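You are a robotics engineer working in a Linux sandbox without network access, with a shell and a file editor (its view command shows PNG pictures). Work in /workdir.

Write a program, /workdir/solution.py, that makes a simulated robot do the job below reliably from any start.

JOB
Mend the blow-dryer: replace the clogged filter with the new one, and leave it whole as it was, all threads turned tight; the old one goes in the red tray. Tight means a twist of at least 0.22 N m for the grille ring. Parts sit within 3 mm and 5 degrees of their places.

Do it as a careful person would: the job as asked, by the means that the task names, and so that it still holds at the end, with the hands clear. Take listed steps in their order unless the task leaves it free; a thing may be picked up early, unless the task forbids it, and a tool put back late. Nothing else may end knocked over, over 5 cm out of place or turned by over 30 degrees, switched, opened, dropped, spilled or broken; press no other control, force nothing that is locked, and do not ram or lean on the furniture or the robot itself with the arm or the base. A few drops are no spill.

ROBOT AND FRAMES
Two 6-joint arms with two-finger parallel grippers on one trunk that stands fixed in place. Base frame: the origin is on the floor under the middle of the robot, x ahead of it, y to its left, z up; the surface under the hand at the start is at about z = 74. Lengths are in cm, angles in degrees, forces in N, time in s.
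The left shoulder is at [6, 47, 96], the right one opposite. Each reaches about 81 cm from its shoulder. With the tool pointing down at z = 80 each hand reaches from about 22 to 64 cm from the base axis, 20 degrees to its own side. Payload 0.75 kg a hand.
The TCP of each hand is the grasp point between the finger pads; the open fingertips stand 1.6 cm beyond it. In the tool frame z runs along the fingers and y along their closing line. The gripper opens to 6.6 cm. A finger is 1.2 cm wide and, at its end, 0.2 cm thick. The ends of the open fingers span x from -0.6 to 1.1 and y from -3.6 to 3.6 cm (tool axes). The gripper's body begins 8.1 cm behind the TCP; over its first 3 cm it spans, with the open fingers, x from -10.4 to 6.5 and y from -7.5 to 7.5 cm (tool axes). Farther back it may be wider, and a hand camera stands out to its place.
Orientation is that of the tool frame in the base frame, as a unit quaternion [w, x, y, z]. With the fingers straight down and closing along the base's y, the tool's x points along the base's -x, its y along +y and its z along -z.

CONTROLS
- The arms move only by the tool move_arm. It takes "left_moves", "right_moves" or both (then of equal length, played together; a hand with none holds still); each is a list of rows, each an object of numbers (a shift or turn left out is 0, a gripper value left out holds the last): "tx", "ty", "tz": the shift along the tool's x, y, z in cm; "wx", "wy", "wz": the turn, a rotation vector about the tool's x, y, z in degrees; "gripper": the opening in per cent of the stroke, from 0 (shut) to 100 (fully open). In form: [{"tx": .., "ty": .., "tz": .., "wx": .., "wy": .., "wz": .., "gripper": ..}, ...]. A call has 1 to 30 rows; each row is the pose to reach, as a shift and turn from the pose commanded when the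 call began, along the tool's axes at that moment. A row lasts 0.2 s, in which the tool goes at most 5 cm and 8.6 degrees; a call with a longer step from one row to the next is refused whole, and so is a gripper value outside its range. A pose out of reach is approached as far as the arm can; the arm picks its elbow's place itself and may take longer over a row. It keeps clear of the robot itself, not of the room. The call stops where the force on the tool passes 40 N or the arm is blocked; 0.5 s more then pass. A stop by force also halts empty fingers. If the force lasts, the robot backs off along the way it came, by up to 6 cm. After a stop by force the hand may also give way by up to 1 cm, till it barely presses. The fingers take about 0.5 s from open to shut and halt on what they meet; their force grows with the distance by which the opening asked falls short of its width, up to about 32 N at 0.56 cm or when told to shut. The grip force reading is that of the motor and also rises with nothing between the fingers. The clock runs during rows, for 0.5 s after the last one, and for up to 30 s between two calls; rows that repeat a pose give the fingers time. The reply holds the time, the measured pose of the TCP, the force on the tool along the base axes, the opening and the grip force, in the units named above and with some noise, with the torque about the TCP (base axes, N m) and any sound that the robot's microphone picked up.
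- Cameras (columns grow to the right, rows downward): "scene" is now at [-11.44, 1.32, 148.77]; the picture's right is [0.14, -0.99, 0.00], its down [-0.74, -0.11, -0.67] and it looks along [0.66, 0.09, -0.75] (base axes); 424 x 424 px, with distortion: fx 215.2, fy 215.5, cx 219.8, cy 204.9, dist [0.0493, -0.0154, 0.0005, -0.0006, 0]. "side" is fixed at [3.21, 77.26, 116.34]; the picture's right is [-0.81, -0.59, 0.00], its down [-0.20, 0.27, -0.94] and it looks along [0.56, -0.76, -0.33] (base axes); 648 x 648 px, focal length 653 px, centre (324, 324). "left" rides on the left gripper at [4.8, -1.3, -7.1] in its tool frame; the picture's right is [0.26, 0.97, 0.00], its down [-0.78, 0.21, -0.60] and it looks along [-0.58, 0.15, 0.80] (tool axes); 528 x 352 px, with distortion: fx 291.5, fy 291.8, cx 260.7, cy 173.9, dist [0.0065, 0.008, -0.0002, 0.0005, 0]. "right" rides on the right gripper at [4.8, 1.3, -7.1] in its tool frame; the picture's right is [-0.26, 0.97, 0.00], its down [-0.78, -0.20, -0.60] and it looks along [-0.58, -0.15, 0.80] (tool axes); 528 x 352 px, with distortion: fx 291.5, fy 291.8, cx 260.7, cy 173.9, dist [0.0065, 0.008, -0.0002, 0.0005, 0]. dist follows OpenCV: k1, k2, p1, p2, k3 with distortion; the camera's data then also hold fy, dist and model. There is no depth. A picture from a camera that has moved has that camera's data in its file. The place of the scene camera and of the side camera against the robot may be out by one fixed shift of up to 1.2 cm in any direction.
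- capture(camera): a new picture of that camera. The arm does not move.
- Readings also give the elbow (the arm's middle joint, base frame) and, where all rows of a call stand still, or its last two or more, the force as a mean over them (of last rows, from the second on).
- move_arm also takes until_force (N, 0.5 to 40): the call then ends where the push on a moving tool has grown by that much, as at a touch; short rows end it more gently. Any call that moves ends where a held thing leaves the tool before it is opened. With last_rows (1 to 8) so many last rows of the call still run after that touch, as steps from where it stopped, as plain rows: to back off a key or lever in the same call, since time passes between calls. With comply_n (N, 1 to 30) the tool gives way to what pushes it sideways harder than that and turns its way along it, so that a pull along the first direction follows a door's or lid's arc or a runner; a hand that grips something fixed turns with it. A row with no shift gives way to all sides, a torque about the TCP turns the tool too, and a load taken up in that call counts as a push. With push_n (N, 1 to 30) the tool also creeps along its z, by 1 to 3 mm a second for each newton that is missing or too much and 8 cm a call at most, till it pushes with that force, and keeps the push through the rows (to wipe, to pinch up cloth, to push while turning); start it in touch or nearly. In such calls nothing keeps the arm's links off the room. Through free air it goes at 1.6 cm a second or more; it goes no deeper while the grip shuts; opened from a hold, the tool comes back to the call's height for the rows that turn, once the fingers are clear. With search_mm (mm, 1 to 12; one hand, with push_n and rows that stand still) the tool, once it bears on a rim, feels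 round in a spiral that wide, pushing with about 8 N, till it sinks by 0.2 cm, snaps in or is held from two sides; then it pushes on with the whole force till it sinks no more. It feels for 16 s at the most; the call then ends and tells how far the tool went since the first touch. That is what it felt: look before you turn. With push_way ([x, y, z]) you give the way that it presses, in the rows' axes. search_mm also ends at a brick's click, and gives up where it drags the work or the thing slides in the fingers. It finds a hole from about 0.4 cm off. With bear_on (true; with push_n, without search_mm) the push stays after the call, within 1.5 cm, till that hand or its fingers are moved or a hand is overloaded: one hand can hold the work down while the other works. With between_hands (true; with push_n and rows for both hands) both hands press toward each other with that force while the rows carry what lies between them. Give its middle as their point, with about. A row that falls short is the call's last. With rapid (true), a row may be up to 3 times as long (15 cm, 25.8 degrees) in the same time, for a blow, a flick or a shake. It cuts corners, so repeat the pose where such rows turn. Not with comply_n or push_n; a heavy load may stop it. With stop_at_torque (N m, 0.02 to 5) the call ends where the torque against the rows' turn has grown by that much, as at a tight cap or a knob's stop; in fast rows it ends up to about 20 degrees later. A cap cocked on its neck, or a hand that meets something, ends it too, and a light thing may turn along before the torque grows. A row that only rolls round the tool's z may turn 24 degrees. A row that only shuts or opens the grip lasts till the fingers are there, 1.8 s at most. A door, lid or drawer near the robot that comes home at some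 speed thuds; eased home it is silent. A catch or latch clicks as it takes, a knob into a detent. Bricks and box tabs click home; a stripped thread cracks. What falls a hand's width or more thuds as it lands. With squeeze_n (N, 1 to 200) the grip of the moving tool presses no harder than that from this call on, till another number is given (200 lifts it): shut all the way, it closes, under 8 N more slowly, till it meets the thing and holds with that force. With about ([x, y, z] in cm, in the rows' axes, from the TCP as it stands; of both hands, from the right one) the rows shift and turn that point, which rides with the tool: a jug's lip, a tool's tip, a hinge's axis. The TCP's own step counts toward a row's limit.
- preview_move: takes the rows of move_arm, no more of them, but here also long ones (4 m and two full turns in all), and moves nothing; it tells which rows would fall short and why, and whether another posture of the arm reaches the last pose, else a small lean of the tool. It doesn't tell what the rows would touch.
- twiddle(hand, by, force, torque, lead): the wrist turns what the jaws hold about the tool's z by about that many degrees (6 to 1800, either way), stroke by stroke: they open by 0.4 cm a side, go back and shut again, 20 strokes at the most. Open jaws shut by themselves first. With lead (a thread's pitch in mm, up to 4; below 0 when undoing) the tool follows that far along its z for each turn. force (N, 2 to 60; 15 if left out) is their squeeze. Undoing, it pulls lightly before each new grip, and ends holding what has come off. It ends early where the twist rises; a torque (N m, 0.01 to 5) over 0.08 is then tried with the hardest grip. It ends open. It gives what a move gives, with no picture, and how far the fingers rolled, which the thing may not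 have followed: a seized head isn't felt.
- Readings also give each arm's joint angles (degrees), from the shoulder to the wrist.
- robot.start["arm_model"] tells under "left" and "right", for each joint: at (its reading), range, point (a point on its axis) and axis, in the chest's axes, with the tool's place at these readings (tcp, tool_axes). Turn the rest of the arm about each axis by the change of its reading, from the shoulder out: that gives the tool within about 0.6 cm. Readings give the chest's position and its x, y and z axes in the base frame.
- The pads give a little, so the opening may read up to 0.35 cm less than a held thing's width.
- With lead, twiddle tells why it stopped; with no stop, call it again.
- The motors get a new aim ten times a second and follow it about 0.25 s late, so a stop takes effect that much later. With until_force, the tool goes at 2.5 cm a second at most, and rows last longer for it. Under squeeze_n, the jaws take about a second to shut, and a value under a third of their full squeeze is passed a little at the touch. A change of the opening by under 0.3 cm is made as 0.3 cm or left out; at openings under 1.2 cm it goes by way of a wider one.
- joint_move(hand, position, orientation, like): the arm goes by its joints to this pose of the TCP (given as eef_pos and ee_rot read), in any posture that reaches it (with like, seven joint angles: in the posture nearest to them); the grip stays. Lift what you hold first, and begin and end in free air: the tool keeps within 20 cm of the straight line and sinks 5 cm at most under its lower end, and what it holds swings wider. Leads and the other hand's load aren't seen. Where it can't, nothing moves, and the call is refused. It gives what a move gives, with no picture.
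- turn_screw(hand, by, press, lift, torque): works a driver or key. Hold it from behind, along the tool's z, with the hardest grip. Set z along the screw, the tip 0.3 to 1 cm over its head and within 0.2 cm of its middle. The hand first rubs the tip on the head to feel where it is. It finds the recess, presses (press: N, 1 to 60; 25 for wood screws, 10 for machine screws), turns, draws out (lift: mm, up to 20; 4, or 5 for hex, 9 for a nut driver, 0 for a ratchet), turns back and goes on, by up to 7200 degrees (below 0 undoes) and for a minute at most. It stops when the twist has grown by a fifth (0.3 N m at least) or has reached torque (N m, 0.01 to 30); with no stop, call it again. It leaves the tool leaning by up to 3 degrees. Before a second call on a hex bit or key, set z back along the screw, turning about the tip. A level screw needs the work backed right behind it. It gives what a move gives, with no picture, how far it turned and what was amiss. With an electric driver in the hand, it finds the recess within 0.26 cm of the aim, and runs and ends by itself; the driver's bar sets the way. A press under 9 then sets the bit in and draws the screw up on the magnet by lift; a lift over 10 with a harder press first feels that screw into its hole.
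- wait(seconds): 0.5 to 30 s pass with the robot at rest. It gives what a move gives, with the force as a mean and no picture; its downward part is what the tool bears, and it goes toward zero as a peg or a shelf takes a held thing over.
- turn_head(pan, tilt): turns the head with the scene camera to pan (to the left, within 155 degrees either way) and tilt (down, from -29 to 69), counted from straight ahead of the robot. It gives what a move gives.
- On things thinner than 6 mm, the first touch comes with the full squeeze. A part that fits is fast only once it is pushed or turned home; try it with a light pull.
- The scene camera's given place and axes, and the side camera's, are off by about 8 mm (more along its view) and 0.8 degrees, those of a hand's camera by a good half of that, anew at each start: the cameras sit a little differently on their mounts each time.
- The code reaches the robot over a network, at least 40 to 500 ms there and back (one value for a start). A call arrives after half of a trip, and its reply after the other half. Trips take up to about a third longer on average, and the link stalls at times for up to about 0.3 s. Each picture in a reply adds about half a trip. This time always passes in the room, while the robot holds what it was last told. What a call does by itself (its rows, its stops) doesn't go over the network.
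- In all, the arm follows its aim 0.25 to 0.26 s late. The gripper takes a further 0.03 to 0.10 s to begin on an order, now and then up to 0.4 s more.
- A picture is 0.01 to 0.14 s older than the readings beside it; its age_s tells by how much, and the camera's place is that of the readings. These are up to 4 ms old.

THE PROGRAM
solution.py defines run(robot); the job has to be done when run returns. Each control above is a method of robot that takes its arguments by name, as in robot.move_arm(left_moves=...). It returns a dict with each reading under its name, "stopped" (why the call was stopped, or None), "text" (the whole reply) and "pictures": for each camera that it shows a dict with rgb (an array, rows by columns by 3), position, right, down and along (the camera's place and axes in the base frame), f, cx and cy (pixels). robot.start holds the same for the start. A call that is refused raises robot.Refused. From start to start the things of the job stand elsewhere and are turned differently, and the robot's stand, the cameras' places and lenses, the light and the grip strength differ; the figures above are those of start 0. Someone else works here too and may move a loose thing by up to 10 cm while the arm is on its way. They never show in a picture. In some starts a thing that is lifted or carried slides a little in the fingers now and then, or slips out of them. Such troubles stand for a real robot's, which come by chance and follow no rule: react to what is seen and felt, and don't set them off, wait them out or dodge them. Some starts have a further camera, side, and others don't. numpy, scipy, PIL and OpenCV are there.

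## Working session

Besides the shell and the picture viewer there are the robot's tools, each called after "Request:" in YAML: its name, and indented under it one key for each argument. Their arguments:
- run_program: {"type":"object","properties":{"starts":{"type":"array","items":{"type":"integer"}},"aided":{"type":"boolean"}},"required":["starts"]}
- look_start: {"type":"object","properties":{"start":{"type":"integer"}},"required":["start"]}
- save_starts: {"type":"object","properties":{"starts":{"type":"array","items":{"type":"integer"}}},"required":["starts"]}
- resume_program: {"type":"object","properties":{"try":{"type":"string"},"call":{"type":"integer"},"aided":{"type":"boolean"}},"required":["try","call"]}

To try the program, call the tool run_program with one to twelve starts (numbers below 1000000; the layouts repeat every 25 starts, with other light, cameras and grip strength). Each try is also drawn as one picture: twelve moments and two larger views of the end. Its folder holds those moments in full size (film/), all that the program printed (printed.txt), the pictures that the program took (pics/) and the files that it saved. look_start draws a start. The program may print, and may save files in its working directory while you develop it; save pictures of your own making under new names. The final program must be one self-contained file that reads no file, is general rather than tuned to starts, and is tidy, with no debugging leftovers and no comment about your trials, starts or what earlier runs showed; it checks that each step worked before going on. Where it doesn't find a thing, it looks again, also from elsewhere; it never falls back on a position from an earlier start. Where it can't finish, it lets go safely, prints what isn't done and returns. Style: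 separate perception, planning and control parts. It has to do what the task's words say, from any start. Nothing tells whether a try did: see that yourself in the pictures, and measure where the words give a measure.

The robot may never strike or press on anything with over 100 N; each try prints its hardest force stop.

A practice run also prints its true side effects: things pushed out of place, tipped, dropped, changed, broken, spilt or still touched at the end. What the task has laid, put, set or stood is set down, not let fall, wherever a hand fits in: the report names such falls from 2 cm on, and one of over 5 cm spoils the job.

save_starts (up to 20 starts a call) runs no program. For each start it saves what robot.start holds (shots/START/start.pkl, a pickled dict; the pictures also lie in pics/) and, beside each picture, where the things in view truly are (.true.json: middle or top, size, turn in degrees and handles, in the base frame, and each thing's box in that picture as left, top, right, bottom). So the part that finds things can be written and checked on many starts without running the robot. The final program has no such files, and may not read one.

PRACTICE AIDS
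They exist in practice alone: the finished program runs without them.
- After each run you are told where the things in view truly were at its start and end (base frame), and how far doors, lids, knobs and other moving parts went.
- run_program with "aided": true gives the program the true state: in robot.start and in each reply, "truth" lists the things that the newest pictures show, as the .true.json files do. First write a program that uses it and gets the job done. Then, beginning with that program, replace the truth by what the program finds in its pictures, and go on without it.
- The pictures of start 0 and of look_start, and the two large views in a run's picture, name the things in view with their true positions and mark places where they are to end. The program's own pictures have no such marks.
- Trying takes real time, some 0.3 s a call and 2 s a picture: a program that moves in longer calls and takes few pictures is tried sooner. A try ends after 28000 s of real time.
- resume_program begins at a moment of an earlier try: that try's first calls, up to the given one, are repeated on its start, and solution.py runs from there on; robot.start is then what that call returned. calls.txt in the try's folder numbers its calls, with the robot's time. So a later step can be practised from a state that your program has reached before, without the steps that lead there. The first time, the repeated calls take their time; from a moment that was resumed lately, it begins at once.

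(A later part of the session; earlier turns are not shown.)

```bash
cd /workdir && cat src/9_dev.py mk.sh lg.sh dev/ed.py; ls; ls -d runs/* 2>/dev/null | tail -20; ls dev
```

```text
# ---- development wrapper (not part of the final file)
import pickle as _pk, traceback as _tb, sys as _sys
np.set_printoptions(precision=2,suppress=True,linewidth=220)
RESUME=None
LOG=[];FITS=[];_F=open('out.txt','w');_T={}
def note(*a):
    print(*[(f'{x[:3,3]} tilt{swing(UP,x[:3,2]*np.sign(x[2,2]))[:2].round(1)}' if isinstance(x,np.ndarray) and x.shape==(4,4) else x) for x in a],file=_F,flush=True)
def _stack():
    n=[f.name for f in _tb.extract_stack()]; n=n[len(n)-n[::-1].index('run'):]
    return '>'.join(x for x in n if x not in ('do','call','_stack','send','follow','<lambda>','<genexpr>','locate'))
class _Proxy:
    def __init__(s,r): 
        s._r=r; s._old=_pk.load(open(f'/workdir/runs/{RESUME[0]}/log.pkl','rb'))[:RESUME[1]+1] if RESUME else []
        s.start=s._old[0][2] if RESUME else r.start; s.Refused=r.Refused; LOG.append(('start',None,s.start))
    def __getattr__(s,name):
        def call(**k):
            o=s._old[len(LOG)][2] if len(LOG)<len(s._old) else getattr(s._r,name)(**k)
            if len(LOG)<len(s._old): assert s._old[len(LOG)][0].startswith(name),('replay differs',len(LOG),name,s._old[len(LOG)][0])
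            st=_stack(); LOG.append((name+':'+st,k,dict(o)))
            for t in o.get('truth') or []: _T[t['name']]=t
            if name=='move_arm':
                h='left' if 'left_moves' in k else 'right'; p=np.array(o[h+'_eef_pos'])
                tr=' '.join(f"{n[:2]}{t['centre']}y{t['yaw']:.0f}t{t['tilt']}" for n,t in _T.items() if 'centre' in t and norm(p-t['centre'])<6)
                ex={a:b for a,b in o.items() if not a.startswith(('left','right','chest','head')) and a not in ('text','time','stopped','truth','pictures','taken')}
                note(len(LOG)-1,round(o['time']),'>'.join([x for x in st.split('>') if x not in ('play','bring','move')][-2:]),len(k[h+'_moves']),p,'q6',o[h+'_joint angles'][6],'w',o[h+'_gripper_width'],'Fz',o[h+'_contact_force'][2],'Tz',o[h+'_wrist_torque'][2],tr,'STOP '+o['stopped'] if o['stopped'] else '',ex or '')
            return o
        return call
_locate=locate
def locate(picture,shape,expected,*a,**k):
    f=_locate(picture,shape,expected,*a,**k); i=max(j for j,l in enumerate(LOG) if l[2].get('pictures') and not 'scene' in l[2]['pictures'] or j==0)
    FITS.append(dict(i=i,tag=_stack(),cam=picture.pose.copy(),hidden=np.packbits(picture.hidden),shape=[(s.points,s.above,s.below,s.outlined) for s in shape],expected=expected,a=a[:1],pose=f.pose,score=f.score))
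    note('   fit',len(FITS)-1,'pic',i,_stack().split('>')[-1],len(shape),f'{f.score:.2f}',f.pose,'d',f.pose[:3,3]-expected[:3,3]); return f
_run=run
def run(robot):
    try: _run(_Proxy(robot))
    except BaseException: note(_tb.format_exc()); print(_tb.format_exc()[-900:])
    finally: _pk.dump(LOG,open('log.pkl','wb')); _pk.dump(FITS,open('fits.pkl','wb'))
#!/bin/sh
cd /workdir; if [ "$1" = final ]; then cat src/[1-8]_*.py > solution.py; else cat src/[1-9]_*.py > solution.py; [ -n "$2" ] && sed -i "s/^RESUME=None/RESUME=('$1',$2)/" solution.py; fi; python -m py_compile solution.py; wc -l solution.py
#!/bin/sh
# lg.sh RUN_DIR : summary; lg.sh RUN_DIR from to : calls
f=/workdir/runs/$1/out.txt
if [ -z "$2" ]; then awk '/^[0-9]+ /{n=$1; if($0~/STOP/)print substr($0,1,220); next} /^   fit/{next} {print n": "substr($0,1,200)}' $f
else awk -v a=$2 -v b=$3 '/^[0-9]+ /{n=$1} n>=a&&n<=b{print substr($0,1,200)}' $f | sed 's/  */ /g'; fi
def sub(f,*pairs):
    f='/workdir/src/'+f; s=open(f).read()
    for a,b in pairs:
        assert s.count(a)==1,(a,s.count(a)); s=s.replace(a,b)
    open(f,'w').write(s)
__pycache__
dev
lg.sh
mk.sh
pics
runs
shots
solution.py
src
start0
summ.py
tmp
runs/003_start0
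runs/004_start1
runs/005_start0
runs/005_start3
runs/005_start9
runs/006_start0
runs/007_start0
runs/008_start0
runs/009_start0
runs/010_start1
runs/011_start1
runs/012_start1
runs/013_start1
runs/014_start0
runs/014_start12
runs/014_start20
runs/014_start9
base0.py
base1.py
e1.py
e2.py
e3.py
e4.py
ed.py
f1.py
f2.py
fing.pkl
fits.py
geo.py
j1.py
m1.py
replay.py
rp.py
s1.py
s2.py
s3.py
s4.py
s5.py
t1.py
t10.py
t2.py
t3.py
t4.py
t5.py
t6.py
t7.py
t8.py
t9.py
u.py
w.py
```

```bash
cd /workdir && ./lg.sh 014_start20 0 120 | cut -c1-190 | head -150
```

```text
calibrate left 0.9868421052631579
calibrate right 0.9736842105263158
STEP find the dryer
1 3 stand_by>cruise 9 [ 31.82 37.71 102.38] q6 19.3 w 6.61 Fz 1.9 Tz 0.0 
2 6 stand_by>cruise 12 [ 31.84 -37.84 102.51] q6 18.6 w 6.61 Fz 1.7 Tz 0.01 
rough 0.9483871 [46.5 16. 88.5] tilt[0. 0.]
4 10 find_dryer>go 13 [41.43 16.28 98.11] q6 40.9 w 6.61 Fz -1.6 Tz 0.02 
 fit 0 pic 5 track_dryer 10 0.65 [48.13 15.29 88.74] tilt[ 0.5 -1.6] d [ 1.63 -0.71 0.24]
6 13 find_dryer>go 7 [44.7 15.28 95.22] q6 40.0 w 6.61 Fz 0.1 Tz -0.05 
 fit 1 pic 7 track_dryer 10 0.73 [47.91 14.99 88.5 ] tilt[0. 0.1] d [ 0.02 -0.23 -0.09]
STEP unscrew the ring
8 16 find>go 7 [47.87 15.03 93.97] q6 37.7 w 6.61 Fz 0.5 Tz 0.0 bl[48.1, 15.0, 89.1]y-90t0 gr[48.1, 15.0, 88.4]y-90t0 cl[48.1, 15.0, 88.4]y-90t0 
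 fit 2 pic 9 best_fit 1 0.72 [47.91 14.85 87.9 ] tilt[0.7 0.3] d [-0.01 -0.13 -0.21]
 fit 3 pic 9 track_dryer 4 0.83 [47.95 14.84 88.4 ] tilt[0.4 0.1] d [ 0.03 -0.15 -0.11]
seated? [-0.04 0.02 -0.1 ] tilt[0.4 0.2]
10 23 unscrew_ring>grip_ring 26 [48.04 14.93 92.26] q6 -164.3 w 6.61 Fz 1.1 Tz 0.01 bl[48.1, 15.0, 89.1]y-90t0 gr[48.1, 15.0, 88.4]y-90t0 cl[48.1, 15.0, 88.4]y-90t0 
 fit 4 pic 11 track_dryer 5 0.71 [48.01 14.84 88.49] tilt[-0.3 1.3] d [0.05 0. 0.09]
12 24 grip_ring>settle 1 [47.92 14.83 91. ] q6 -164.9 w 6.61 Fz 0.6 Tz 0.04 bl[48.1, 15.0, 89.1]y-90t0 gr[48.1, 15.0, 88.4]y-90t0 cl[48.1, 15.0, 88.4]y-90t0 
13 26 grip_ring>settle 2 [48. 14.78 89.89] q6 -165.0 w 6.61 Fz 2.3 Tz -0.02 bl[48.1, 15.0, 89.1]y-90t0 gr[48.1, 15.0, 88.4]y-90t0 cl[48.1, 15.0, 88.4]y-90t0 
14 27 grip_ring>take 1 [48.06 14.84 89.9 ] q6 -165.0 w 5.96 Fz 11.7 Tz -0.05 bl[48.1, 15.0, 89.2]y-90t0 gr[48.1, 15.0, 88.5]y-90t0 cl[48.1, 15.0, 88.5]y-90t0 
15 34 turn_ring>roll 30 [48.19 14.87 90.12] q6 70.2 w 5.96 Fz 12.3 Tz -0.03 bl[48.2, 15.0, 89.3]y-90t1 gr[48.2, 15.0, 88.8]y145t1 cl[48.2, 15.0, 88.6]y-90t1 
16 37 turn_ring>roll 12 [48.15 14.89 90.2 ] q6 164.3 w 5.96 Fz 1.1 Tz -0.05 bl[48.2, 15.0, 89.4]y-90t1 gr[48.2, 15.0, 88.8]y-120t1 cl[48.2, 15.0, 88.7]y-90t1 
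17 39 let_go_at_neck>release 3 [48.17 14.88 90.25] q6 164.5 w 6.61 Fz -1.0 Tz 0.0 bl[48.2, 15.0, 89.4]y-90t1 gr[48.2, 15.0, 88.9]y-120t1 cl[48.2, 15.0, 88.7]y-90t1 
18 40 let_go_at_neck>back_off 4 [48.17 14.82 92.71] q6 164.4 w 6.61 Fz -2.6 Tz 0.02 bl[48.2, 15.0, 89.4]y-90t1 gr[48.2, 15.0, 88.9]y-120t1 cl[48.2, 15.0, 88.7]y-90t1 
19 47 unscrew_ring>grip_ring 30 [48.29 14.76 93.31] q6 -71.5 w 6.61 Fz 0.1 Tz -0.01 bl[48.2, 15.0, 89.4]y-90t1 gr[48.2, 15.0, 88.9]y-120t1 cl[48.2, 15.0, 88.7]y-90t1 
20 50 unscrew_ring>grip_ring 12 [48.08 15.04 92.91] q6 -165.0 w 6.61 Fz 0.5 Tz -0.03 bl[48.2, 15.0, 89.4]y-90t1 gr[48.2, 15.0, 88.9]y-120t1 cl[48.2, 15.0, 88.7]y-90t1 
 fit 5 pic 21 track_dryer 5 0.67 [48.13 14.87 88.82] tilt[-0.1 2.2] d [0.13 0.04 0.33]
22 52 grip_ring>settle 2 [48.23 14.77 91.68] q6 -165.3 w 6.61 Fz -0.7 Tz -0.01 bl[48.2, 15.0, 89.4]y-90t1 gr[48.2, 15.0, 88.9]y-120t1 cl[48.2, 15.0, 88.7]y-90t1 
23 53 grip_ring>settle 2 [48.06 14.89 90.26] q6 -165.3 w 6.61 Fz 1.3 Tz -0.01 bl[48.2, 15.0, 89.4]y-90t1 gr[48.2, 15.0, 88.9]y-120t1 cl[48.2, 15.0, 88.7]y-90t1 
24 55 grip_ring>take 1 [48.07 14.92 90.17] q6 -165.3 w 5.92 Fz 4.4 Tz -0.01 bl[48.2, 15.0, 89.4]y-90t1 gr[48.2, 15.0, 88.9]y-120t1 cl[48.2, 15.0, 88.7]y-90t1 
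25 62 turn_ring>roll 30 [48.21 14.8 90.3 ] q6 70.3 w 5.92 Fz 1.0 Tz 0.0 bl[48.2, 14.9, 89.4]y-90t1 gr[48.1, 14.9, 89.0]y115t1 cl[48.1, 14.9, 88.7]y-90t1 
26 65 turn_ring>roll 12 [48.16 14.78 90.3 ] q6 164.6 w 5.9 Fz 5.9 Tz -0.07 bl[48.3, 14.8, 89.4]y-90t1 gr[48.3, 14.8, 89.1]y-152t1 cl[48.3, 14.8, 88.7]y-90t1 
27 66 let_go_at_neck>release 3 [48.16 14.78 90.31] q6 164.8 w 6.61 Fz 0.2 Tz 0.01 bl[48.3, 14.8, 89.4]y-90t1 gr[48.3, 14.8, 89.1]y-152t1 cl[48.3, 14.8, 88.7]y-90t1 
28 68 let_go_at_neck>back_off 4 [48.22 14.67 92.87] q6 164.8 w 6.61 Fz -2.8 Tz 0.01 bl[48.3, 14.8, 89.4]y-90t1 gr[48.3, 14.8, 89.1]y-152t1 cl[48.3, 14.8, 88.7]y-90t1 
29 75 unscrew_ring>grip_ring 30 [48.26 14.62 93.18] q6 -71.4 w 6.61 Fz -0.8 Tz 0.01 bl[48.3, 14.8, 89.4]y-90t1 gr[48.3, 14.8, 89.1]y-152t1 cl[48.3, 14.8, 88.7]y-90t1 
30 78 unscrew_ring>grip_ring 12 [48.26 14.78 93.27] q6 -165.0 w 6.61 Fz -1.3 Tz 0.0 bl[48.3, 14.8, 89.4]y-90t1 gr[48.3, 14.8, 89.1]y-152t1 cl[48.3, 14.8, 88.7]y-90t1 
 fit 6 pic 31 track_dryer 5 0.66 [48.16 14.66 88.87] tilt[0.9 2.4] d [ 0.02 -0.21 0.05]
32 80 grip_ring>settle 2 [48.11 14.71 92.06] q6 -165.0 w 6.61 Fz -0.9 Tz -0.01 bl[48.3, 14.8, 89.4]y-90t1 gr[48.3, 14.8, 89.1]y-152t1 cl[48.3, 14.8, 88.7]y-90t1 
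33 81 grip_ring>settle 2 [48.14 14.61 90.5 ] q6 -164.9 w 6.61 Fz 2.8 Tz -0.01 bl[48.3, 14.8, 89.4]y-90t1 gr[48.3, 14.8, 89.1]y-152t1 cl[48.3, 14.8, 88.7]y-90t1 
34 82 grip_ring>take 1 [48.18 14.62 90.46] q6 -164.7 w 5.87 Fz 5.2 Tz -0.02 bl[48.3, 14.8, 89.4]y-90t1 gr[48.3, 14.8, 89.1]y-151t1 cl[48.3, 14.8, 88.7]y-90t1 
35 89 turn_ring>roll 30 [48.18 14.56 90.48] q6 70.7 w 5.87 Fz 5.5 Tz -0.04 bl[48.2, 14.7, 89.4]y-90t2 gr[48.2, 14.7, 89.1]y84t2 cl[48.2, 14.7, 88.7]y-90t2 
36 92 turn_ring>roll 12 [48.15 14.55 90.5 ] q6 164.5 w 5.87 Fz 7.1 Tz -0.03 bl[48.2, 14.7, 89.4]y-90t2 gr[48.2, 14.7, 89.1]y178t2 cl[48.2, 14.7, 88.7]y-90t2 
37 93 unscrew_ring>settle 2 [48.09 14.61 91.44] q6 164.7 w 5.89 Fz -1.2 Tz -0.01 bl[48.2, 14.7, 89.4]y-90t2 gr[48.2, 14.7, 90.1]y178t2 cl[48.2, 14.7, 88.7]y-90t2 
SETBACK the ring slipped out of the fingers
38 94 find>open 1 [48.1 14.6 91.45] q6 164.7 w 6.61 Fz 0.0 Tz -0.04 bl[48.2, 14.7, 89.4]y-90t2 gr[48.2, 14.7, 89.1]y179t2 cl[48.2, 14.7, 88.7]y-90t2 
 fit 7 pic 39 best_fit 1 0.76 [48.14 14.51 88.48] tilt[1.2 1.5] d [-0. -0.16 0.01]
 fit 8 pic 39 track_dryer 4 0.89 [48.13 14.53 88.68] tilt[1.8 2. ] d [-0.03 -0.13 -0.19]
seated? [ 0.01 -0.02 0.2 ] tilt[-0.6 -0.5]
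40 102 unscrew_ring>grip_ring 30 [48.16 14.49 91.39] q6 -70.7 w 6.61 Fz 1.5 Tz -0.01 bl[48.2, 14.7, 89.4]y-90t2 gr[48.2, 14.7, 89.1]y179t2 cl[48.2, 14.7, 88.7]y-90t2 
41 105 unscrew_ring>grip_ring 12 [48.2 14.39 92.97] q6 -164.5 w 6.61 Fz -1.8 Tz -0.03 bl[48.2, 14.7, 89.4]y-90t2 gr[48.2, 14.7, 89.1]y179t2 cl[48.2, 14.7, 88.7]y-90t2 
 fit 9 pic 42 track_dryer 5 0.62 [48.15 14.54 88.89] tilt[1.5 2.8] d [0.03 0.01 0.21]
43 107 grip_ring>settle 1 [48.14 14.25 91.81] q6 -164.7 w 6.61 Fz 2.3 Tz 0.03 bl[48.2, 14.7, 89.4]y-90t2 gr[48.2, 14.7, 89.1]y179t2 cl[48.2, 14.7, 88.7]y-90t2 
44 108 settle>trim 1 [48.17 14.35 91.68] q6 -164.7 w 6.61 Fz -0.2 Tz 0.0 bl[48.2, 14.7, 89.4]y-90t2 gr[48.2, 14.7, 89.1]y179t2 cl[48.2, 14.7, 88.7]y-90t2 
45 109 grip_ring>settle 2 [48.32 14.57 90.48] q6 -164.9 w 6.61 Fz 2.1 Tz 0.02 bl[48.2, 14.7, 89.4]y-90t2 gr[48.2, 14.7, 89.1]y179t2 cl[48.2, 14.7, 88.7]y-90t2 
46 110 settle>trim 1 [48.28 14.58 90.34] q6 -164.9 w 6.61 Fz 1.1 Tz 0.01 bl[48.2, 14.7, 89.4]y-90t2 gr[48.2, 14.7, 89.1]y179t2 cl[48.2, 14.7, 88.7]y-90t2 
47 112 grip_ring>take 1 [48.23 14.53 90.32] q6 -164.8 w 5.94 Fz 1.4 Tz -0.04 bl[48.3, 14.7, 89.4]y-90t2 gr[48.2, 14.7, 89.1]y179t2 cl[48.2, 14.7, 88.7]y-90t2 
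48 115 turn_ring>roll 30 [49.64 16.75 90.47] q6 -84.7 w 0.0 Fz -0.3 Tz 0.01 bl[46.9, 14.5, 89.5]y-87t6 gr[47.0, 14.5, 89.1]y127t6 cl[47.0, 14.6, 88.8]y-87t6 STOP stopped in row 11 (left hand
SETBACK the ring slipped out of the fingers
49 116 find>open 1 [49.69 16.73 90.47] q6 -84.7 w 6.57 Fz 0.9 Tz -0.02 bl[46.9, 14.5, 89.4]y-87t6 gr[47.0, 14.5, 89.1]y136t6 cl[47.0, 14.6, 88.7]y-87t6 
 fit 10 pic 50 best_fit 1 0.35 [47.67 14.82 88.69] tilt[-3. 1.6] d [-0.47 0.27 0.2 ]
 fit 11 pic 50 best_fit 1 0.71 [47.15 14.38 88.57] tilt[ 2.1 -4.8] d [-1.02 -0.15 -0.72]
 fit 12 pic 50 best_fit 1 0.37 [47.39 15.54 89.68] tilt[ 5. -5.5] d [-0.83 1.03 -0.5 ]
 fit 13 pic 50 track_dryer 4 0.68 [47.27 14.39 88.64] tilt[ 0.8 -2.4] d [-0.88 -0.15 -0.24]
seated? [-0.12 0.01 0.33] tilt[ 1.1 -2.5]
51 120 unscrew_ring>grip_ring 14 [50.93 17.5 90.86] q6 -150.5 w 6.55 Fz -0.7 Tz 0.06 bl[46.8, 14.5, 89.4]y-86t6 gr[47.0, 14.5, 89.1]y157t6 cl[47.0, 14.6, 88.7]y-87t6 STOP stopped in row 13 (
SETBACK the left arm was stopped on its way
52 124 find>go 16 [47.14 14.19 94.11] q6 39.0 w 6.57 Fz 1.1 Tz 0.0 bl[47.1, 14.6, 89.4]y-87t5 gr[47.2, 14.6, 89.1]y156t5 cl[47.0, 14.6, 88.7]y-87t6 {'stops so far': '1, the hardest at 40 N'}
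 fit 14 pic 53 best_fit 1 0.58 [46.94 14.49 88.55] tilt[ 1.7 -5.3] d [-0.35 0.1 0.3 ]
 fit 15 pic 53 best_fit 1 0.56 [46.96 14.5 88.53] tilt[ 2.2 -5.9] d [-0.3 0.11 -0.51]
 fit 16 pic 53 best_fit 1 0.57 [46.95 14.49 88.55] tilt[ 1.9 -5.6] d [-0.27 0.12 -1.4 ]
 fit 17 pic 53 track_dryer 4 0.82 [47.13 14.52 88.36] tilt[-1. -4.8] d [-0.14 0.13 -0.29]
seated? [-0.17 -0.02 0.61] tilt[ 2.7 -0.7]
54 126 pick_up>go 1 [46.98 14.31 92.93] q6 39.0 w 6.57 Fz 1.3 Tz -0.03 bl[47.1, 14.6, 89.4]y-87t5 gr[47.2, 14.6, 89.1]y156t5 cl[47.1, 14.7, 88.7]y-88t5 {'stops so far': '1, the hardest at 40
 fit 18 pic 55 best_fit 1 0.62 [47.04 14.51 88.5 ] tilt[ 2.6 -7.3] d [-0.12 0. 0.54]
 fit 19 pic 55 track_dryer 4 0.87 [47.06 14.53 88.64] tilt[ 1.9 -4.5] d [-0.07 0.01 0.28]
56 128 pick_up>settle 1 [47.03 14.35 92.27] q6 39.0 w 6.57 Fz 0.8 Tz 0.01 bl[47.1, 14.6, 89.4]y-87t5 gr[47.2, 14.6, 89.1]y156t5 cl[47.1, 14.7, 88.7]y-88t5 {'stops so far': '1, the hardest at
57 129 settle>trim 1 [47.18 14.43 92.22] q6 39.0 w 6.57 Fz 0.0 Tz 0.0 bl[47.1, 14.6, 89.4]y-87t5 gr[47.2, 14.6, 89.1]y156t5 cl[47.1, 14.7, 88.7]y-88t5 {'stops so far': '1, the hardest at 40 
58 130 pick_up>settle 2 [47.16 14.53 90.42] q6 38.9 w 6.57 Fz 2.1 Tz 0.0 bl[47.1, 14.6, 89.4]y-87t5 gr[47.2, 14.6, 89.1]y156t5 cl[47.1, 14.7, 88.7]y-88t5 {'stops so far': '1, the hardest at 
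 fit 20 pic 59 best_fit 1 0.65 [47.06 14.49 88.46] tilt[ 2.1 -4.4] d [-0.03 -0.06 0.22]
 fit 21 pic 59 track_dryer 4 0.89 [47.09 14.48 88.69] tilt[ 2.1 -4.3] d [ 0.03 -0.05 0.05]
60 132 pick_up>take 1 [47.16 14.51 90.34] q6 38.9 w 5.96 Fz 8.2 Tz 0.02 bl[47.1, 14.6, 89.4]y-87t5 gr[47.2, 14.7, 89.1]y156t5 cl[47.1, 14.7, 88.7]y-88t5 {'stops so far': '1, the hardest at 4
61 134 pick_up>pick_up 7 [46.86 14.23 92.52] q6 38.9 w 5.94 Fz -8.6 Tz 0.01 bl[46.9, 14.3, 91.0]y-87t6 gr[47.0, 14.4, 90.7]y157t6 cl[47.0, 14.4, 90.3]y-87t6 {'stops so far': '1, the hardest 
 fit 22 pic 62 best_fit 1 0.66 [46.89 14.28 90.15] tilt[ 4.1 -3.6] d [ 0.13 0.06 -0.49]
 fit 23 pic 62 best_fit 1 0.66 [46.89 14.29 90.14] tilt[ 4.2 -3.7] d [ 0.13 0.07 -0.49]
64 138 hover>go 13 [40.09 27.62 88.14] q6 24.1 w 5.83 Fz -1.6 Tz 0.02 bl[40.2, 27.8, 88.4]y-84t5 gr[40.3, 27.7, 88.1]y165t5 cl[40.2, 27.7, 87.7]y-84t5 STOP stopped in row 12 (left hand): the
SETBACK the left arm was stopped on its way
66 142 hover>go 16 [32.94 1.2 88.19] q6 56.9 w 5.81 Fz 4.5 Tz 0.04 bl[33.2, 1.5, 88.4]y-83t7 gr[33.3, 1.4, 88.1]y166t7 cl[33.2, 1.4, 87.7]y-84t7 STOP stopped in row 16 (left hand): the force
SETBACK the left arm was stopped on its way
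68 147 hover>go 17 [39.43 27.34 88.15] q6 25.0 w 5.92 Fz 4.6 Tz 0.01 bl[39.9, 27.5, 88.4]y-83t12 gr[39.8, 27.4, 88.1]y165t12 cl[39.7, 27.5, 87.7]y-84t12 STOP stopped in row 16 (left hand): t
SETBACK the left arm was stopped on its way
70 152 hover>go 16 [33. 1.33 87.85] q6 57.0 w 6.08 Fz 36.5 Tz -0.12 bl[33.9, 1.4, 88.2]y-78t16 gr[33.7, 1.4, 87.9]y160t16 cl[33.7, 1.4, 87.6]y-79t16 {'stops so far': '4, the hardest at 58 N'
 fit 24 pic 71 best_fit 1 0.29 [33.21 0.72 85.4 ] tilt[-6.5 2.8] d [ 0.17 -0.25 -0.09]
 fit 25 pic 71 best_fit 1 0.56 [33.38 1.02 87.28] tilt[-2.9 17.2] d [0.34 0.04 1.79]
SETBACK something lies where the part was to go
73 158 hover>go 22 [39.34 28.38 87.94] q6 45.9 w 6.03 Fz 5.9 Tz -0.01 bl[40.8, 28.4, 88.4]y-74t11 gr[40.7, 28.4, 88.1]y151t11 STOP stopped in row 21 (left hand): the force on the tool passed
SETBACK the left arm was stopped on its way
75 163 hover>go 21 [30.47 2.31 82.13] q6 80.4 w 0.0 Fz 1.1 Tz 0.05 STOP stopped in row 19 (left hand): the held thing left the tool; the commanded pose is now the measured one {'heard': 'thu
SETBACK the ring slipped out of the fingers
76 164 find>open 1 [30.5 2.34 82.01] q6 80.6 w 6.61 Fz -0.6 Tz 0.03 {'stops so far': '5, the hardest at 58 N'}
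 fit 26 pic 77 best_fit 1 0.43 [32.66 17. 73.43] tilt[-3. 3.7] d [ 0.66 -0.25 -0.57]
 fit 27 pic 77 best_fit 1 0.33 [32.03 17.58 74.1 ] tilt[4.9 3.2] d [0.03 0.33 0.1 ]
 fit 28 pic 77 best_fit 1 0.36 [32.26 16.9 77.73] tilt[-2.4 78.7] d [ 0.96 -0.35 0.73]
 fit 29 pic 77 best_fit 1 0.58 [31.93 16.09 76.67] tilt[ 49.9 -74.5] d [ 0.51 -0.84 -0.33]
 fit 30 pic 77 best_fit 1 0.44 [32.25 16.49 76.53] tilt[ 61.6 -54.3] d [ 0.58 -0.17 -0.47]
 fit 31 pic 77 best_fit 1 0.38 [33.19 16.11 76.33] tilt[ 81.7 -17.9] d [ 1.19 -0.44 -0.67]
 fit 32 pic 77 best_fit 1 0.40 [32.85 16.53 77.05] tilt[64.9 40.1] d [ 0.52 -0.13 0.05]
 fit 33 pic 77 best_fit 1 0.39 [33.67 16.21 76.98] tilt[47.6 75.4] d [ 1.08 -0.72 -0.02]
 fit 34 pic 77 best_fit 1 0.45 [33.01 16.89 77.34] tilt[-38. 78.] d [ 0.31 -0.36 0.34]
 fit 35 pic 77 best_fit 1 0.57 [33.14 17.15 76.22] tilt[-53.8 66.1] d [ 0.55 -0.42 -0.78]
 fit 36 pic 77 best_fit 1 0.33 [32.38 17.76 77.03] tilt[-66.4 49.4] d [ 0.06 -0.08 0.03]
 fit 37 pic 77 best_fit 1 0.31 [31.93 17.95 76.88] tilt[-89.4 -3.4] d [-0.07 -0. -0.12]
 fit 38 pic 77 best_fit 1 0.38 [32.48 17.34 77.16] tilt[68.3 45. ] d [ 0.8 -0.5 0.16]
 fit 39 pic 77 best_fit 1 0.47 [32.48 16.95 77.16] tilt[47.5 75.4] d [ 1.07 -0.62 0.16]
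 fit 40 pic 77 best_fit 1 0.30 [31.91 16.99 75.77] tilt[4.4 5.3] d [-0.09 -0.26 0.37]
STEP take off the grille
78 170 find>go 16 [46.99 14.43 94.28] q6 38.6 w 6.61 Fz 2.2 Tz -0.02 {'stops so far': '5, the hardest at 58 N'}
 fit 41 pic 79 best_fit 3 0.00 [47.13 14.5 88.09] tilt[ 2.1 -4.3] d [0. 0. 0.]
 fit 42 pic 79 best_fit 3 0.00 [47.11 14.49 88.39] tilt[ 2.1 -4.3] d [0. 0. 0.]
 fit 43 pic 79 best_fit 3 0.00 [47.04 14.45 89.29] tilt[ 2.1 -4.3] d [0. 0. 0.]
80 174 stand_by>cruise 12 [ 31.85 37.7 102.41] q6 20.2 w 6.61 Fz 1.7 Tz 0.0 {'stops so far': '5, the hardest at 58 N'}
82 178 find>go 16 [58.18 56.88 83.16] q6 -10.6 w 6.61 Fz 0.8 Tz -0.01 {'stops so far': '5, the hardest at 58 N'}
84 181 find>go 8 [56.96 69.95 82.97] q6 -24.3 w 6.61 Fz 0.8 Tz 0.05 {'stops so far': '5, the hardest at 58 N'}
86 188 find>go 28 [20.43 64.26 83.71] q6 115.4 w 6.61 Fz -2.7 Tz -0.01 {'stops so far': '5, the hardest at 58 N'}
 fit 44 pic 87 best_fit 3 0.00 [14.5 52.25 74. ] tilt[0. 0.] d [0. 0. 0.]
 fit 45 pic 87 best_fit 3 0.00 [14.5 52.25 74. ] tilt[0. 0.] d [0. 0. 0.]
 fit 46 pic 87 best_fit 3 0.00 [13.42 52.25 76.77] tilt[ 0. -68.] d [0. 0. 0.]
 fit 47 pic 87 best_fit 3 0.00 [13.6 51.82 76.77] tilt[ 34. -58.9] d [0. 0. 0.]
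 fit 48 pic 87 best_fit 3 0.00 [14.07 51.35 76.77] tilt[ 58.9 -34. ] d [0. 0. 0.]
 fit 49 pic 87 best_fit 3 0.00 [14.5 51.17 76.77] tilt[68. -0.] d [0. 0. 0.]
 fit 50 pic 87 best_fit 3 0.00 [14.93 51.35 76.77] tilt[58.9 34. ] d [0. 0. 0.]
 fit 51 pic 87 best_fit 3 0.00 [15.4 51.82 76.77] tilt[34. 58.9] d [0. 0. 0.]
 fit 52 pic 87 best_fit 3 0.00 [15.58 52.25 76.77] tilt[ 0. 68.] d [0. 0. 0.]
 fit 53 pic 87 best_fit 3 0.00 [15.4 52.68 76.77] tilt[-34. 58.9] d [0. 0. 0.]
 fit 54 pic 87 best_fit 3 0.00 [14.93 53.15 76.77] tilt[-58.9 34. ] d [0. 0. 0.]
 fit 55 pic 87 best_fit 3 0.00 [14.5 53.33 76.77] tilt[-68. 0.] d [0. 0. 0.]
 fit 56 pic 87 best_fit 3 0.00 [14.07 53.15 76.77] tilt[-58.9 -34. ] d [0. 0. 0.]
 fit 57 pic 87 best_fit 3 0.00 [13.6 52.68 76.77] tilt[-34. -58.9] d [0. 0. 0.]
 fit 58 pic 87 best_fit 3 0.00 [14.5 52.25 76.4 ] tilt[ 0. -0.] d [0. 0. 0.]
 fit 59 pic 87 best_fit 3 0.00 [12.75 47.75 74. ] tilt[0. 0.] d [0. 0. 0.]
 fit 60 pic 87 best_fit 3 0.00 [12.75 47.75 74. ] tilt[0. 0.] d [0. 0. 0.]
 fit 61 pic 87 best_fit 3 0.00 [11.67 47.75 76.77] tilt[ 0. -68.] d [0. 0. 0.]
 fit 62 pic 87 best_fit 3 0.00 [11.85 47.32 76.77] tilt[ 34. -58.9] d [0. 0. 0.]
 fit 63 pic 87 best_fit 3 0.00 [12.32 46.85 76.77] tilt[ 58.9 -34. ] d [0. 0. 0.]
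 fit 64 pic 87 best_fit 3 0.00 [12.75 46.67 76.77] tilt[68. -0.] d [0. 0. 0.]
 fit 65 pic 87 best_fit 3 0.00 [13.18 46.85 76.77] tilt[58.9 34. ] d [0. 0. 0.]
 fit 66 pic 87 best_fit 3 0.00 [13.65 47.32 76.77] tilt[34. 58.9] d [0. 0. 0.]
 fit 67 pic 87 best_fit 3 0.00 [13.83 47.75 76.77] tilt[ 0. 68.] d [0. 0. 0.]
 fit 68 pic 87 best_fit 3 0.00 [13.65 48.18 76.77] tilt[-34. 58.9] d [0. 0. 0.]
 fit 69 pic 87 best_fit 3 0.00 [13.18 48.65 76.77] tilt[-58.9 34. ] d [0. 0. 0.]
 fit 70 pic 87 best_fit 3 0.00 [12.75 48.83 76.77] tilt[-68. 0.] d [0. 0. 0.]
```

```bash
cd /workdir && ./lg.sh 014_start12 | head -50; ./lg.sh 014_start12 0 110 | grep -v "^ fit" | cut -c1-170 | head -110
```

```text
: calibrate left 1.0
: calibrate right 1.0
: STEP find the dryer
2: rough 0.96129036 [47.25 11.   88.5 ] tilt[0. 0.]
6: STEP unscrew the ring
8: seated? [-0.07 -0.08 -0.08] tilt[-0.8  0.9]
56: STEP take off the grille
80: STEP take out the clogged filter
96: SETBACK there is no bare place on the table
96: SETBACK there is no bare place on the table
96: SETBACK there is no bare place on the table
96: SETBACK there is no bare place on the table
96: SETBACK there is no bare place on the table
96: SETBACK there is no bare place on the table
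96: SETBACK there is no bare place on the table
96: SETBACK there is no bare place on the table
96: SETBACK there is no bare place on the table
96: SETBACK there is no bare place on the table
96: SETBACK there is no bare place on the table
96: SETBACK there is no bare place on the table
calibrate left 1.0
calibrate right 1.0
STEP find the dryer
1 3 stand_by>cruise 8 [ 31.99 37.7 102.41] q6 19.3 w 6.61 Fz 0.8 Tz 0.02 
2 6 stand_by>cruise 13 [ 31.87 -37.64 102.45] q6 19.1 w 6.61 Fz 2.1 Tz 0.0 
rough 0.96129036 [47.25 11. 88.5 ] tilt[0. 0.]
4 11 find_dryer>go 15 [42.35 11.19 98.25] q6 44.6 w 6.61 Fz -2.3 Tz -0.03 
6 14 find_dryer>go 7 [44.39 9.23 95.2 ] q6 44.0 w 6.61 Fz -1.0 Tz 0.03 
STEP unscrew the ring
8 16 find>go 7 [47.69 9.22 94.04] q6 41.7 w 6.61 Fz 1.8 Tz 0.0 bl[48.1, 10.0, 89.1]y-90t0 gr[48.1, 10.0, 88.4]y-90t0 cl[48.1, 10.0, 88.4]y-90t0 
seated? [-0.07 -0.08 -0.08] tilt[-0.8 0.9]
10 23 unscrew_ring>grip_ring 27 [47.65 9.57 91.86] q6 -165.6 w 6.61 Fz 0.5 Tz -0.03 bl[48.1, 10.0, 89.1]y-90t0 gr[48.1, 10.0, 88.4]y-90t0 cl[48.1, 10.0, 88.4]y-90t0 
12 25 grip_ring>settle 1 [47.72 9.6 90.62] q6 -165.7 w 6.61 Fz 0.2 Tz -0.02 bl[48.1, 10.0, 89.1]y-90t0 gr[48.1, 10.0, 88.4]y-90t0 cl[48.1, 10.0, 88.4]y-90t0 
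13 26 settle>trim 1 [47.72 9.63 90.95] q6 -165.7 w 6.61 Fz -1.8 Tz 0.01 bl[48.1, 10.0, 89.1]y-90t0 gr[48.1, 10.0, 88.4]y-90t0 cl[48.1, 10.0, 88.4]y-90t0 
14 27 grip_ring>settle 1 [47.84 9.58 89.63] q6 -165.7 w 6.61 Fz -0.9 Tz 0.04 bl[48.1, 10.0, 89.1]y-90t0 gr[48.1, 10.0, 88.4]y-90t0 cl[48.1, 10.0, 88.4]y-90t0 
15 28 grip_ring>take 1 [47.87 9.59 89.63] q6 -165.7 w 5.98 Fz 11.1 Tz 0.02 bl[48.1, 10.0, 89.2]y-90t0 gr[48.1, 10.0, 88.5]y-90t0 cl[48.1, 10.0, 88.5]y-90t0 
16 35 turn_ring>roll 30 [47.94 9.58 89.88] q6 69.7 w 5.95 Fz 12.1 Tz -0.06 bl[48.1, 10.0, 89.3]y-90t0 gr[48.1, 10.0, 88.8]y145t0 cl[48.1, 10.0, 88.6]y-90t0 
17 38 turn_ring>roll 12 [47.94 9.59 89.91] q6 164.2 w 5.95 Fz 9.3 Tz -0.07 bl[48.2, 10.0, 89.4]y-90t0 gr[48.2, 10.0, 88.8]y-120t0 cl[48.2, 10.0, 88.7]y-90t0 
18 40 let_go_at_neck>release 3 [47.93 9.6 89.93] q6 164.4 w 6.61 Fz 0.6 Tz -0.01 bl[48.2, 10.0, 89.4]y-90t0 gr[48.2, 10.0, 88.9]y-120t0 cl[48.2, 10.0, 88.7]y-90t0 
19 41 let_go_at_neck>back_off 4 [47.94 9.57 92.59] q6 164.4 w 6.61 Fz -2.4 Tz -0.01 bl[48.2, 10.0, 89.4]y-90t0 gr[48.2, 10.0, 88.9]y-120t0 cl[48.2, 10.0, 88.7]y-90t0 
20 48 unscrew_ring>grip_ring 30 [47.98 9.5 92.89] q6 -71.7 w 6.61 Fz -1.0 Tz 0.0 bl[48.2, 10.0, 89.4]y-90t0 gr[48.2, 10.0, 88.9]y-120t0 cl[48.2, 10.0, 88.7]y-90t0 
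21 51 unscrew_ring>grip_ring 12 [47.95 9.48 92.96] q6 -165.4 w 6.61 Fz -1.5 Tz 0.0 bl[48.2, 10.0, 89.4]y-90t0 gr[48.2, 10.0, 88.9]y-120t0 cl[48.2, 10.0, 88.7]y-90t0 
23 53 grip_ring>settle 2 [47.95 9.52 91.7 ] q6 -165.9 w 6.61 Fz -1.4 Tz 0.04 bl[48.2, 10.0, 89.4]y-90t0 gr[48.2, 10.0, 88.9]y-120t0 cl[48.2, 10.0, 88.7]y-90t0 
24 54 grip_ring>settle 2 [47.99 9.63 89.88] q6 -166.0 w 6.61 Fz 1.5 Tz 0.01 bl[48.2, 10.0, 89.4]y-90t0 gr[48.2, 10.0, 88.9]y-120t0 cl[48.2, 10.0, 88.7]y-90t0 
25 55 settle>trim 1 [47.95 9.66 89.87] q6 -166.0 w 6.61 Fz -1.5 Tz -0.04 bl[48.2, 10.0, 89.4]y-90t0 gr[48.2, 10.0, 88.9]y-120t0 cl[48.2, 10.0, 88.7]y-90t0 
26 56 settle>trim 1 [47.88 9.67 89.93] q6 -166.0 w 6.61 Fz -2.2 Tz 0.0 bl[48.2, 10.0, 89.4]y-90t0 gr[48.2, 10.0, 88.9]y-120t0 cl[48.2, 10.0, 88.7]y-90t0 
27 57 settle>trim 1 [48. 9.55 90.16] q6 -166.0 w 6.61 Fz -0.1 Tz 0.01 bl[48.2, 10.0, 89.4]y-90t0 gr[48.2, 10.0, 88.9]y-120t0 cl[48.2, 10.0, 88.7]y-90t0 
28 58 grip_ring>take 1 [47.96 9.57 90.2 ] q6 -165.9 w 5.92 Fz 0.1 Tz 0.02 bl[48.2, 10.0, 89.4]y-90t0 gr[48.2, 10.0, 88.9]y-120t0 cl[48.2, 10.0, 88.7]y-90t0 
29 65 turn_ring>roll 30 [47.84 9.57 90.4 ] q6 70.2 w 5.92 Fz -6.5 Tz -0.02 bl[48.1, 10.0, 89.4]y-90t0 gr[48.1, 10.0, 89.0]y116t0 cl[48.1, 10.0, 88.7]y-90t0 
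30 68 turn_ring>roll 12 [47.86 9.54 90.62] q6 164.5 w 5.92 Fz -6.1 Tz -0.05 bl[48.1, 10.0, 89.5]y-90t0 gr[48.1, 10.0, 89.2]y-150t0 cl[48.1, 10.0, 88.8]y-90t0 
31 70 let_go_at_neck>release 3 [47.86 9.54 90.63] q6 164.7 w 6.61 Fz -1.2 Tz -0.02 bl[48.1, 9.9, 89.4]y-90t0 gr[48.1, 9.9, 89.1]y-150t0 cl[48.1, 9.9, 88.7]y-90t0 
32 72 let_go_at_neck>back_off 4 [47.94 9.49 94. ] q6 164.6 w 6.61 Fz -1.9 Tz 0.0 bl[48.1, 9.9, 89.4]y-90t0 gr[48.1, 9.9, 89.1]y-150t0 cl[48.1, 9.9, 88.7]y-90t0 
33 78 unscrew_ring>grip_ring 30 [47.93 9.55 93.92] q6 -71.4 w 6.61 Fz 1.4 Tz 0.03 bl[48.1, 9.9, 89.4]y-90t0 gr[48.1, 9.9, 89.1]y-150t0 cl[48.1, 9.9, 88.7]y-90t0 
34 81 unscrew_ring>grip_ring 12 [47.92 9.63 92.99] q6 -165.8 w 6.61 Fz 0.0 Tz 0.06 bl[48.1, 9.9, 89.4]y-90t0 gr[48.1, 9.9, 89.1]y-150t0 cl[48.1, 9.9, 88.7]y-90t0 
36 83 grip_ring>settle 1 [47.91 9.66 91.23] q6 -165.7 w 6.61 Fz 1.6 Tz 0.0 bl[48.1, 9.9, 89.4]y-90t0 gr[48.1, 9.9, 89.1]y-150t0 cl[48.1, 9.9, 88.7]y-90t0 
37 84 settle>trim 1 [47.81 9.57 91.15] q6 -165.3 w 6.61 Fz 0.8 Tz -0.01 bl[48.1, 9.9, 89.4]y-90t0 gr[48.1, 9.9, 89.1]y-150t0 cl[48.1, 9.9, 88.7]y-90t0 
38 85 settle>trim 1 [47.82 9.52 91.58] q6 -165.3 w 6.61 Fz -1.3 Tz -0.01 bl[48.1, 9.9, 89.4]y-90t0 gr[48.1, 9.9, 89.1]y-150t0 cl[48.1, 9.9, 88.7]y-90t0 
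39 86 settle>trim 1 [47.8 9.5 91.76] q6 -165.3 w 6.61 Fz -1.8 Tz -0.03 bl[48.1, 9.9, 89.4]y-90t0 gr[48.1, 9.9, 89.1]y-150t0 cl[48.1, 9.9, 88.7]y-90t0 
40 87 grip_ring>settle 2 [47.76 9.51 90.21] q6 -165.3 w 6.61 Fz 1.4 Tz 0.02 bl[48.1, 9.9, 89.4]y-90t0 gr[48.1, 9.9, 89.1]y-150t0 cl[48.1, 9.9, 88.7]y-90t0 
41 89 grip_ring>take 1 [47.75 9.5 90.17] q6 -165.5 w 5.84 Fz 3.0 Tz 0.02 bl[48.1, 9.9, 89.4]y-90t1 gr[48.1, 9.9, 89.1]y-150t1 cl[48.1, 9.9, 88.7]y-90t1 
42 95 turn_ring>roll 30 [47.83 9.41 90.2 ] q6 70.1 w 5.84 Fz 3.6 Tz -0.04 bl[48.1, 9.8, 89.4]y-90t1 gr[48.0, 9.8, 89.1]y85t1 cl[48.1, 9.8, 88.7]y-89t1 
43 98 turn_ring>roll 12 [47.78 9.39 90.2 ] q6 164.5 w 5.84 Fz 2.7 Tz -0.04 bl[48.1, 9.8, 89.4]y-90t1 gr[48.1, 9.8, 89.1]y180t1 cl[48.1, 9.8, 88.7]y-90t1 
44 100 unscrew_ring>settle 1 [47.77 9.41 91.18] q6 164.9 w 5.84 Fz -2.0 Tz 0.0 bl[48.1, 9.8, 89.4]y-90t1 gr[48.1, 9.8, 90.1]y-180t1 cl[48.1, 9.8, 88.7]y-90t1 
46 102 pick_up>unscrew_ring 5 [47.84 9.35 93.28] q6 165.0 w 5.84 Fz -1.3 Tz -0.03 bl[48.1, 9.8, 89.4]y-90t1 gr[48.1, 9.7, 92.2]y-180t1 cl[48.1, 9.8, 88.7]y-90t1 
48 107 hover>go 19 [32.49 17.04 82.13] q6 46.9 w 5.84 Fz 2.0 Tz -0.05 gr[32.7, 17.4, 81.1]y56t0 
50 109 set_aside>set_down 6 [32.55 16.91 76.88] q6 46.6 w 5.84 Fz 2.1 Tz -0.05 gr[32.7, 17.3, 75.8]y56t0 
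51 110 feel_down>trim 1 [32.49 16.98 76.42] q6 46.5 w 5.84 Fz 1.9 Tz -0.05 gr[32.7, 17.4, 75.4]y55t0 
52 111 feel_down>trim 1 [32.62 16.84 76.13] q6 46.1 w 5.84 Fz 2.2 Tz -0.03 gr[32.8, 17.2, 75.1]y55t0 
53 112 feel_down>trim 1 [32.6 16.83 75.78] q6 46.1 w 5.84 Fz 1.6 Tz -0.02 gr[32.8, 17.2, 74.7]y55t0 
54 113 feel_down>trim 1 [32.71 16.71 75.7 ] q6 46.1 w 5.84 Fz 14.4 Tz 0.0 gr[32.9, 17.1, 74.7]y55t0 
55 114 set_down>release 3 [32.75 16.75 75.72] q6 46.5 w 6.61 Fz -0.6 Tz 0.0 gr[32.9, 17.1, 74.7]y55t0 
56 116 set_down>back_off 7 [32.39 16.96 81.78] q6 47.1 w 6.61 Fz -4.0 Tz -0.02 
STEP take off the grille
58 121 find>go 14 [47.86 9.32 94.02] q6 41.4 w 6.61 Fz 0.7 Tz 0.02 bl[48.1, 9.8, 89.4]y-90t1 cl[48.1, 9.8, 88.7]y-90t1 
60 122 pick_up>go 1 [47.98 9.3 93.78] q6 41.3 w 6.61 Fz -1.4 Tz 0.07 bl[48.1, 9.8, 89.4]y-90t1 cl[48.1, 9.8, 88.7]y-90t1 
61 123 pick_up>open 1 [48.04 9.31 93.82] q6 41.3 w 5.81 Fz -1.4 Tz 0.03 bl[48.1, 9.8, 89.4]y-90t1 cl[48.1, 9.8, 88.7]y-90t1 
63 125 pick_up>settle 1 [48.15 9.33 92.55] q6 41.3 w 5.81 Fz 1.4 Tz 0.01 bl[48.1, 9.8, 89.4]y-90t1 cl[48.1, 9.8, 88.7]y-90t1 
64 126 pick_up>settle 2 [48.16 9.39 90.74] q6 41.2 w 5.81 Fz 0.4 Tz 0.02 bl[48.1, 9.8, 89.4]y-90t1 cl[48.1, 9.8, 88.7]y-90t1 
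65 127 settle>trim 1 [48.12 9.42 90.8 ] q6 41.2 w 5.81 Fz 0.2 Tz 0.01 bl[48.1, 9.8, 89.4]y-90t1 cl[48.1, 9.8, 88.7]y-90t1 
66 128 settle>trim 1 [48.03 9.47 91.06] q6 41.2 w 5.81 Fz -1.8 Tz -0.01 bl[48.1, 9.8, 89.4]y-90t1 cl[48.1, 9.8, 88.7]y-90t1 
68 130 pick_up>take 1 [48.04 9.42 91.34] q6 41.2 w 3.88 Fz -0.4 Tz 0.02 bl[48.1, 9.8, 89.6]y-90t1 cl[48.1, 9.8, 88.7]y-90t1 
69 132 pick_up>pick_up 7 [48.06 9.39 95.02] q6 41.2 w 3.88 Fz -2.5 Tz 0.0 bl[48.1, 9.8, 93.3]y-90t1 
72 137 hover>go 15 [30.7 -3.07 82.95] q6 64.3 w 3.88 Fz 1.8 Tz 0.0 bl[31.0, -2.6, 81.3]y-90t3 
74 140 set_aside>set_down 6 [30.52 -3.07 77.74] q6 64.5 w 3.88 Fz 1.3 Tz -0.02 bl[30.8, -2.6, 76.1]y-90t2 
75 141 feel_down>trim 1 [30.33 -3.05 77.08] q6 64.5 w 3.88 Fz 1.2 Tz 0.02 bl[30.6, -2.5, 75.4]y-90t2 
76 142 feel_down>trim 1 [30.35 -3.25 76.89] q6 64.4 w 3.88 Fz 6.9 Tz -0.01 bl[30.6, -2.8, 75.2]y-90t1 
77 143 feel_down>trim 1 [30.45 -3.37 76.82] q6 64.5 w 3.88 Fz 15.2 Tz -0.03 bl[30.7, -2.9, 75.2]y-91t0 
78 144 set_down>release 3 [30.6 -3.35 76.83] q6 64.5 w 5.28 Fz 0.1 Tz -0.02 bl[30.8, -2.9, 75.2]y-91t0 
79 146 set_down>back_off 7 [30.41 -2.96 82.13] q6 64.5 w 5.28 Fz -2.4 Tz -0.02 
80 148 find>open 1 [30.44 -3.02 82.3 ] q6 64.5 w 6.61 Fz -2.1 Tz 0.03 
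STEP take out the clogged filter
82 152 find>go 15 [47.56 9.39 93.74] q6 41.5 w 6.61 Fz -1.1 Tz 0.02 cl[48.1, 9.8, 88.7]y-90t1 
84 154 pick_up>go 1 [48.02 9.34 92.96] q6 41.3 w 6.61 Fz -1.1 Tz 0.01 cl[48.1, 9.8, 88.7]y-90t1 
85 155 pick_up>open 1 [48.2 9.24 92.72] q6 41.3 w 3.01 Fz 2.6 Tz -0.02 cl[48.1, 9.8, 88.7]y-90t1 
87 156 pick_up>settle 1 [48.1 9.38 91.4 ] q6 41.3 w 3.01 Fz 1.3 Tz 0.02 cl[48.1, 9.8, 88.7]y-90t1 
88 157 settle>trim 1 [48.01 9.46 91.25] q6 41.3 w 3.01 Fz 0.2 Tz -0.03 cl[48.1, 9.8, 88.7]y-90t1 
89 158 settle>trim 1 [48.02 9.44 91.68] q6 41.3 w 3.01 Fz 0.0 Tz 0.06 cl[48.1, 9.8, 88.7]y-90t1 
90 159 pick_up>settle 2 [48.09 9.41 90.31] q6 41.3 w 3.01 Fz 1.0 Tz -0.01 cl[48.1, 9.8, 88.7]y-90t1 
92 161 pick_up>take 1 [48.02 9.45 90.01] q6 41.3 w 1.08 Fz 1.1 Tz 0.01 cl[48.1, 9.9, 88.7]y-90t1 
93 163 pick_up>pick_up 7 [48.06 9.44 93.09] q6 41.3 w 1.08 Fz -2.1 Tz 0.0 cl[48.1, 9.9, 91.8]y-90t1 
96 168 stand_by>cruise 14 [ 31.98 37.58 102.46] q6 18.1 w 1.08 Fz 1.5 Tz 0.0 cl[31.9, 37.9, 101.1]y-90t1 
SETBACK there is no bare place on the table
SETBACK there is no bare place on the table
SETBACK there is no bare place on the table
SETBACK there is no bare place on the table
SETBACK there is no bare place on the table
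SETBACK there is no bare place on the table
SETBACK there is no bare place on the table
SETBACK there is no bare place on the table
SETBACK there is no bare place on the table
SETBACK there is no bare place on the table
SETBACK there is no bare place on the table
SETBACK there is no bare place on the table
109 175 hover>go 11 [39.27 28.97 82.92] q6 24.0 w 1.08 Fz 1.6 Tz -0.06 cl[39.1, 29.2, 81.6]y-91t2 
```

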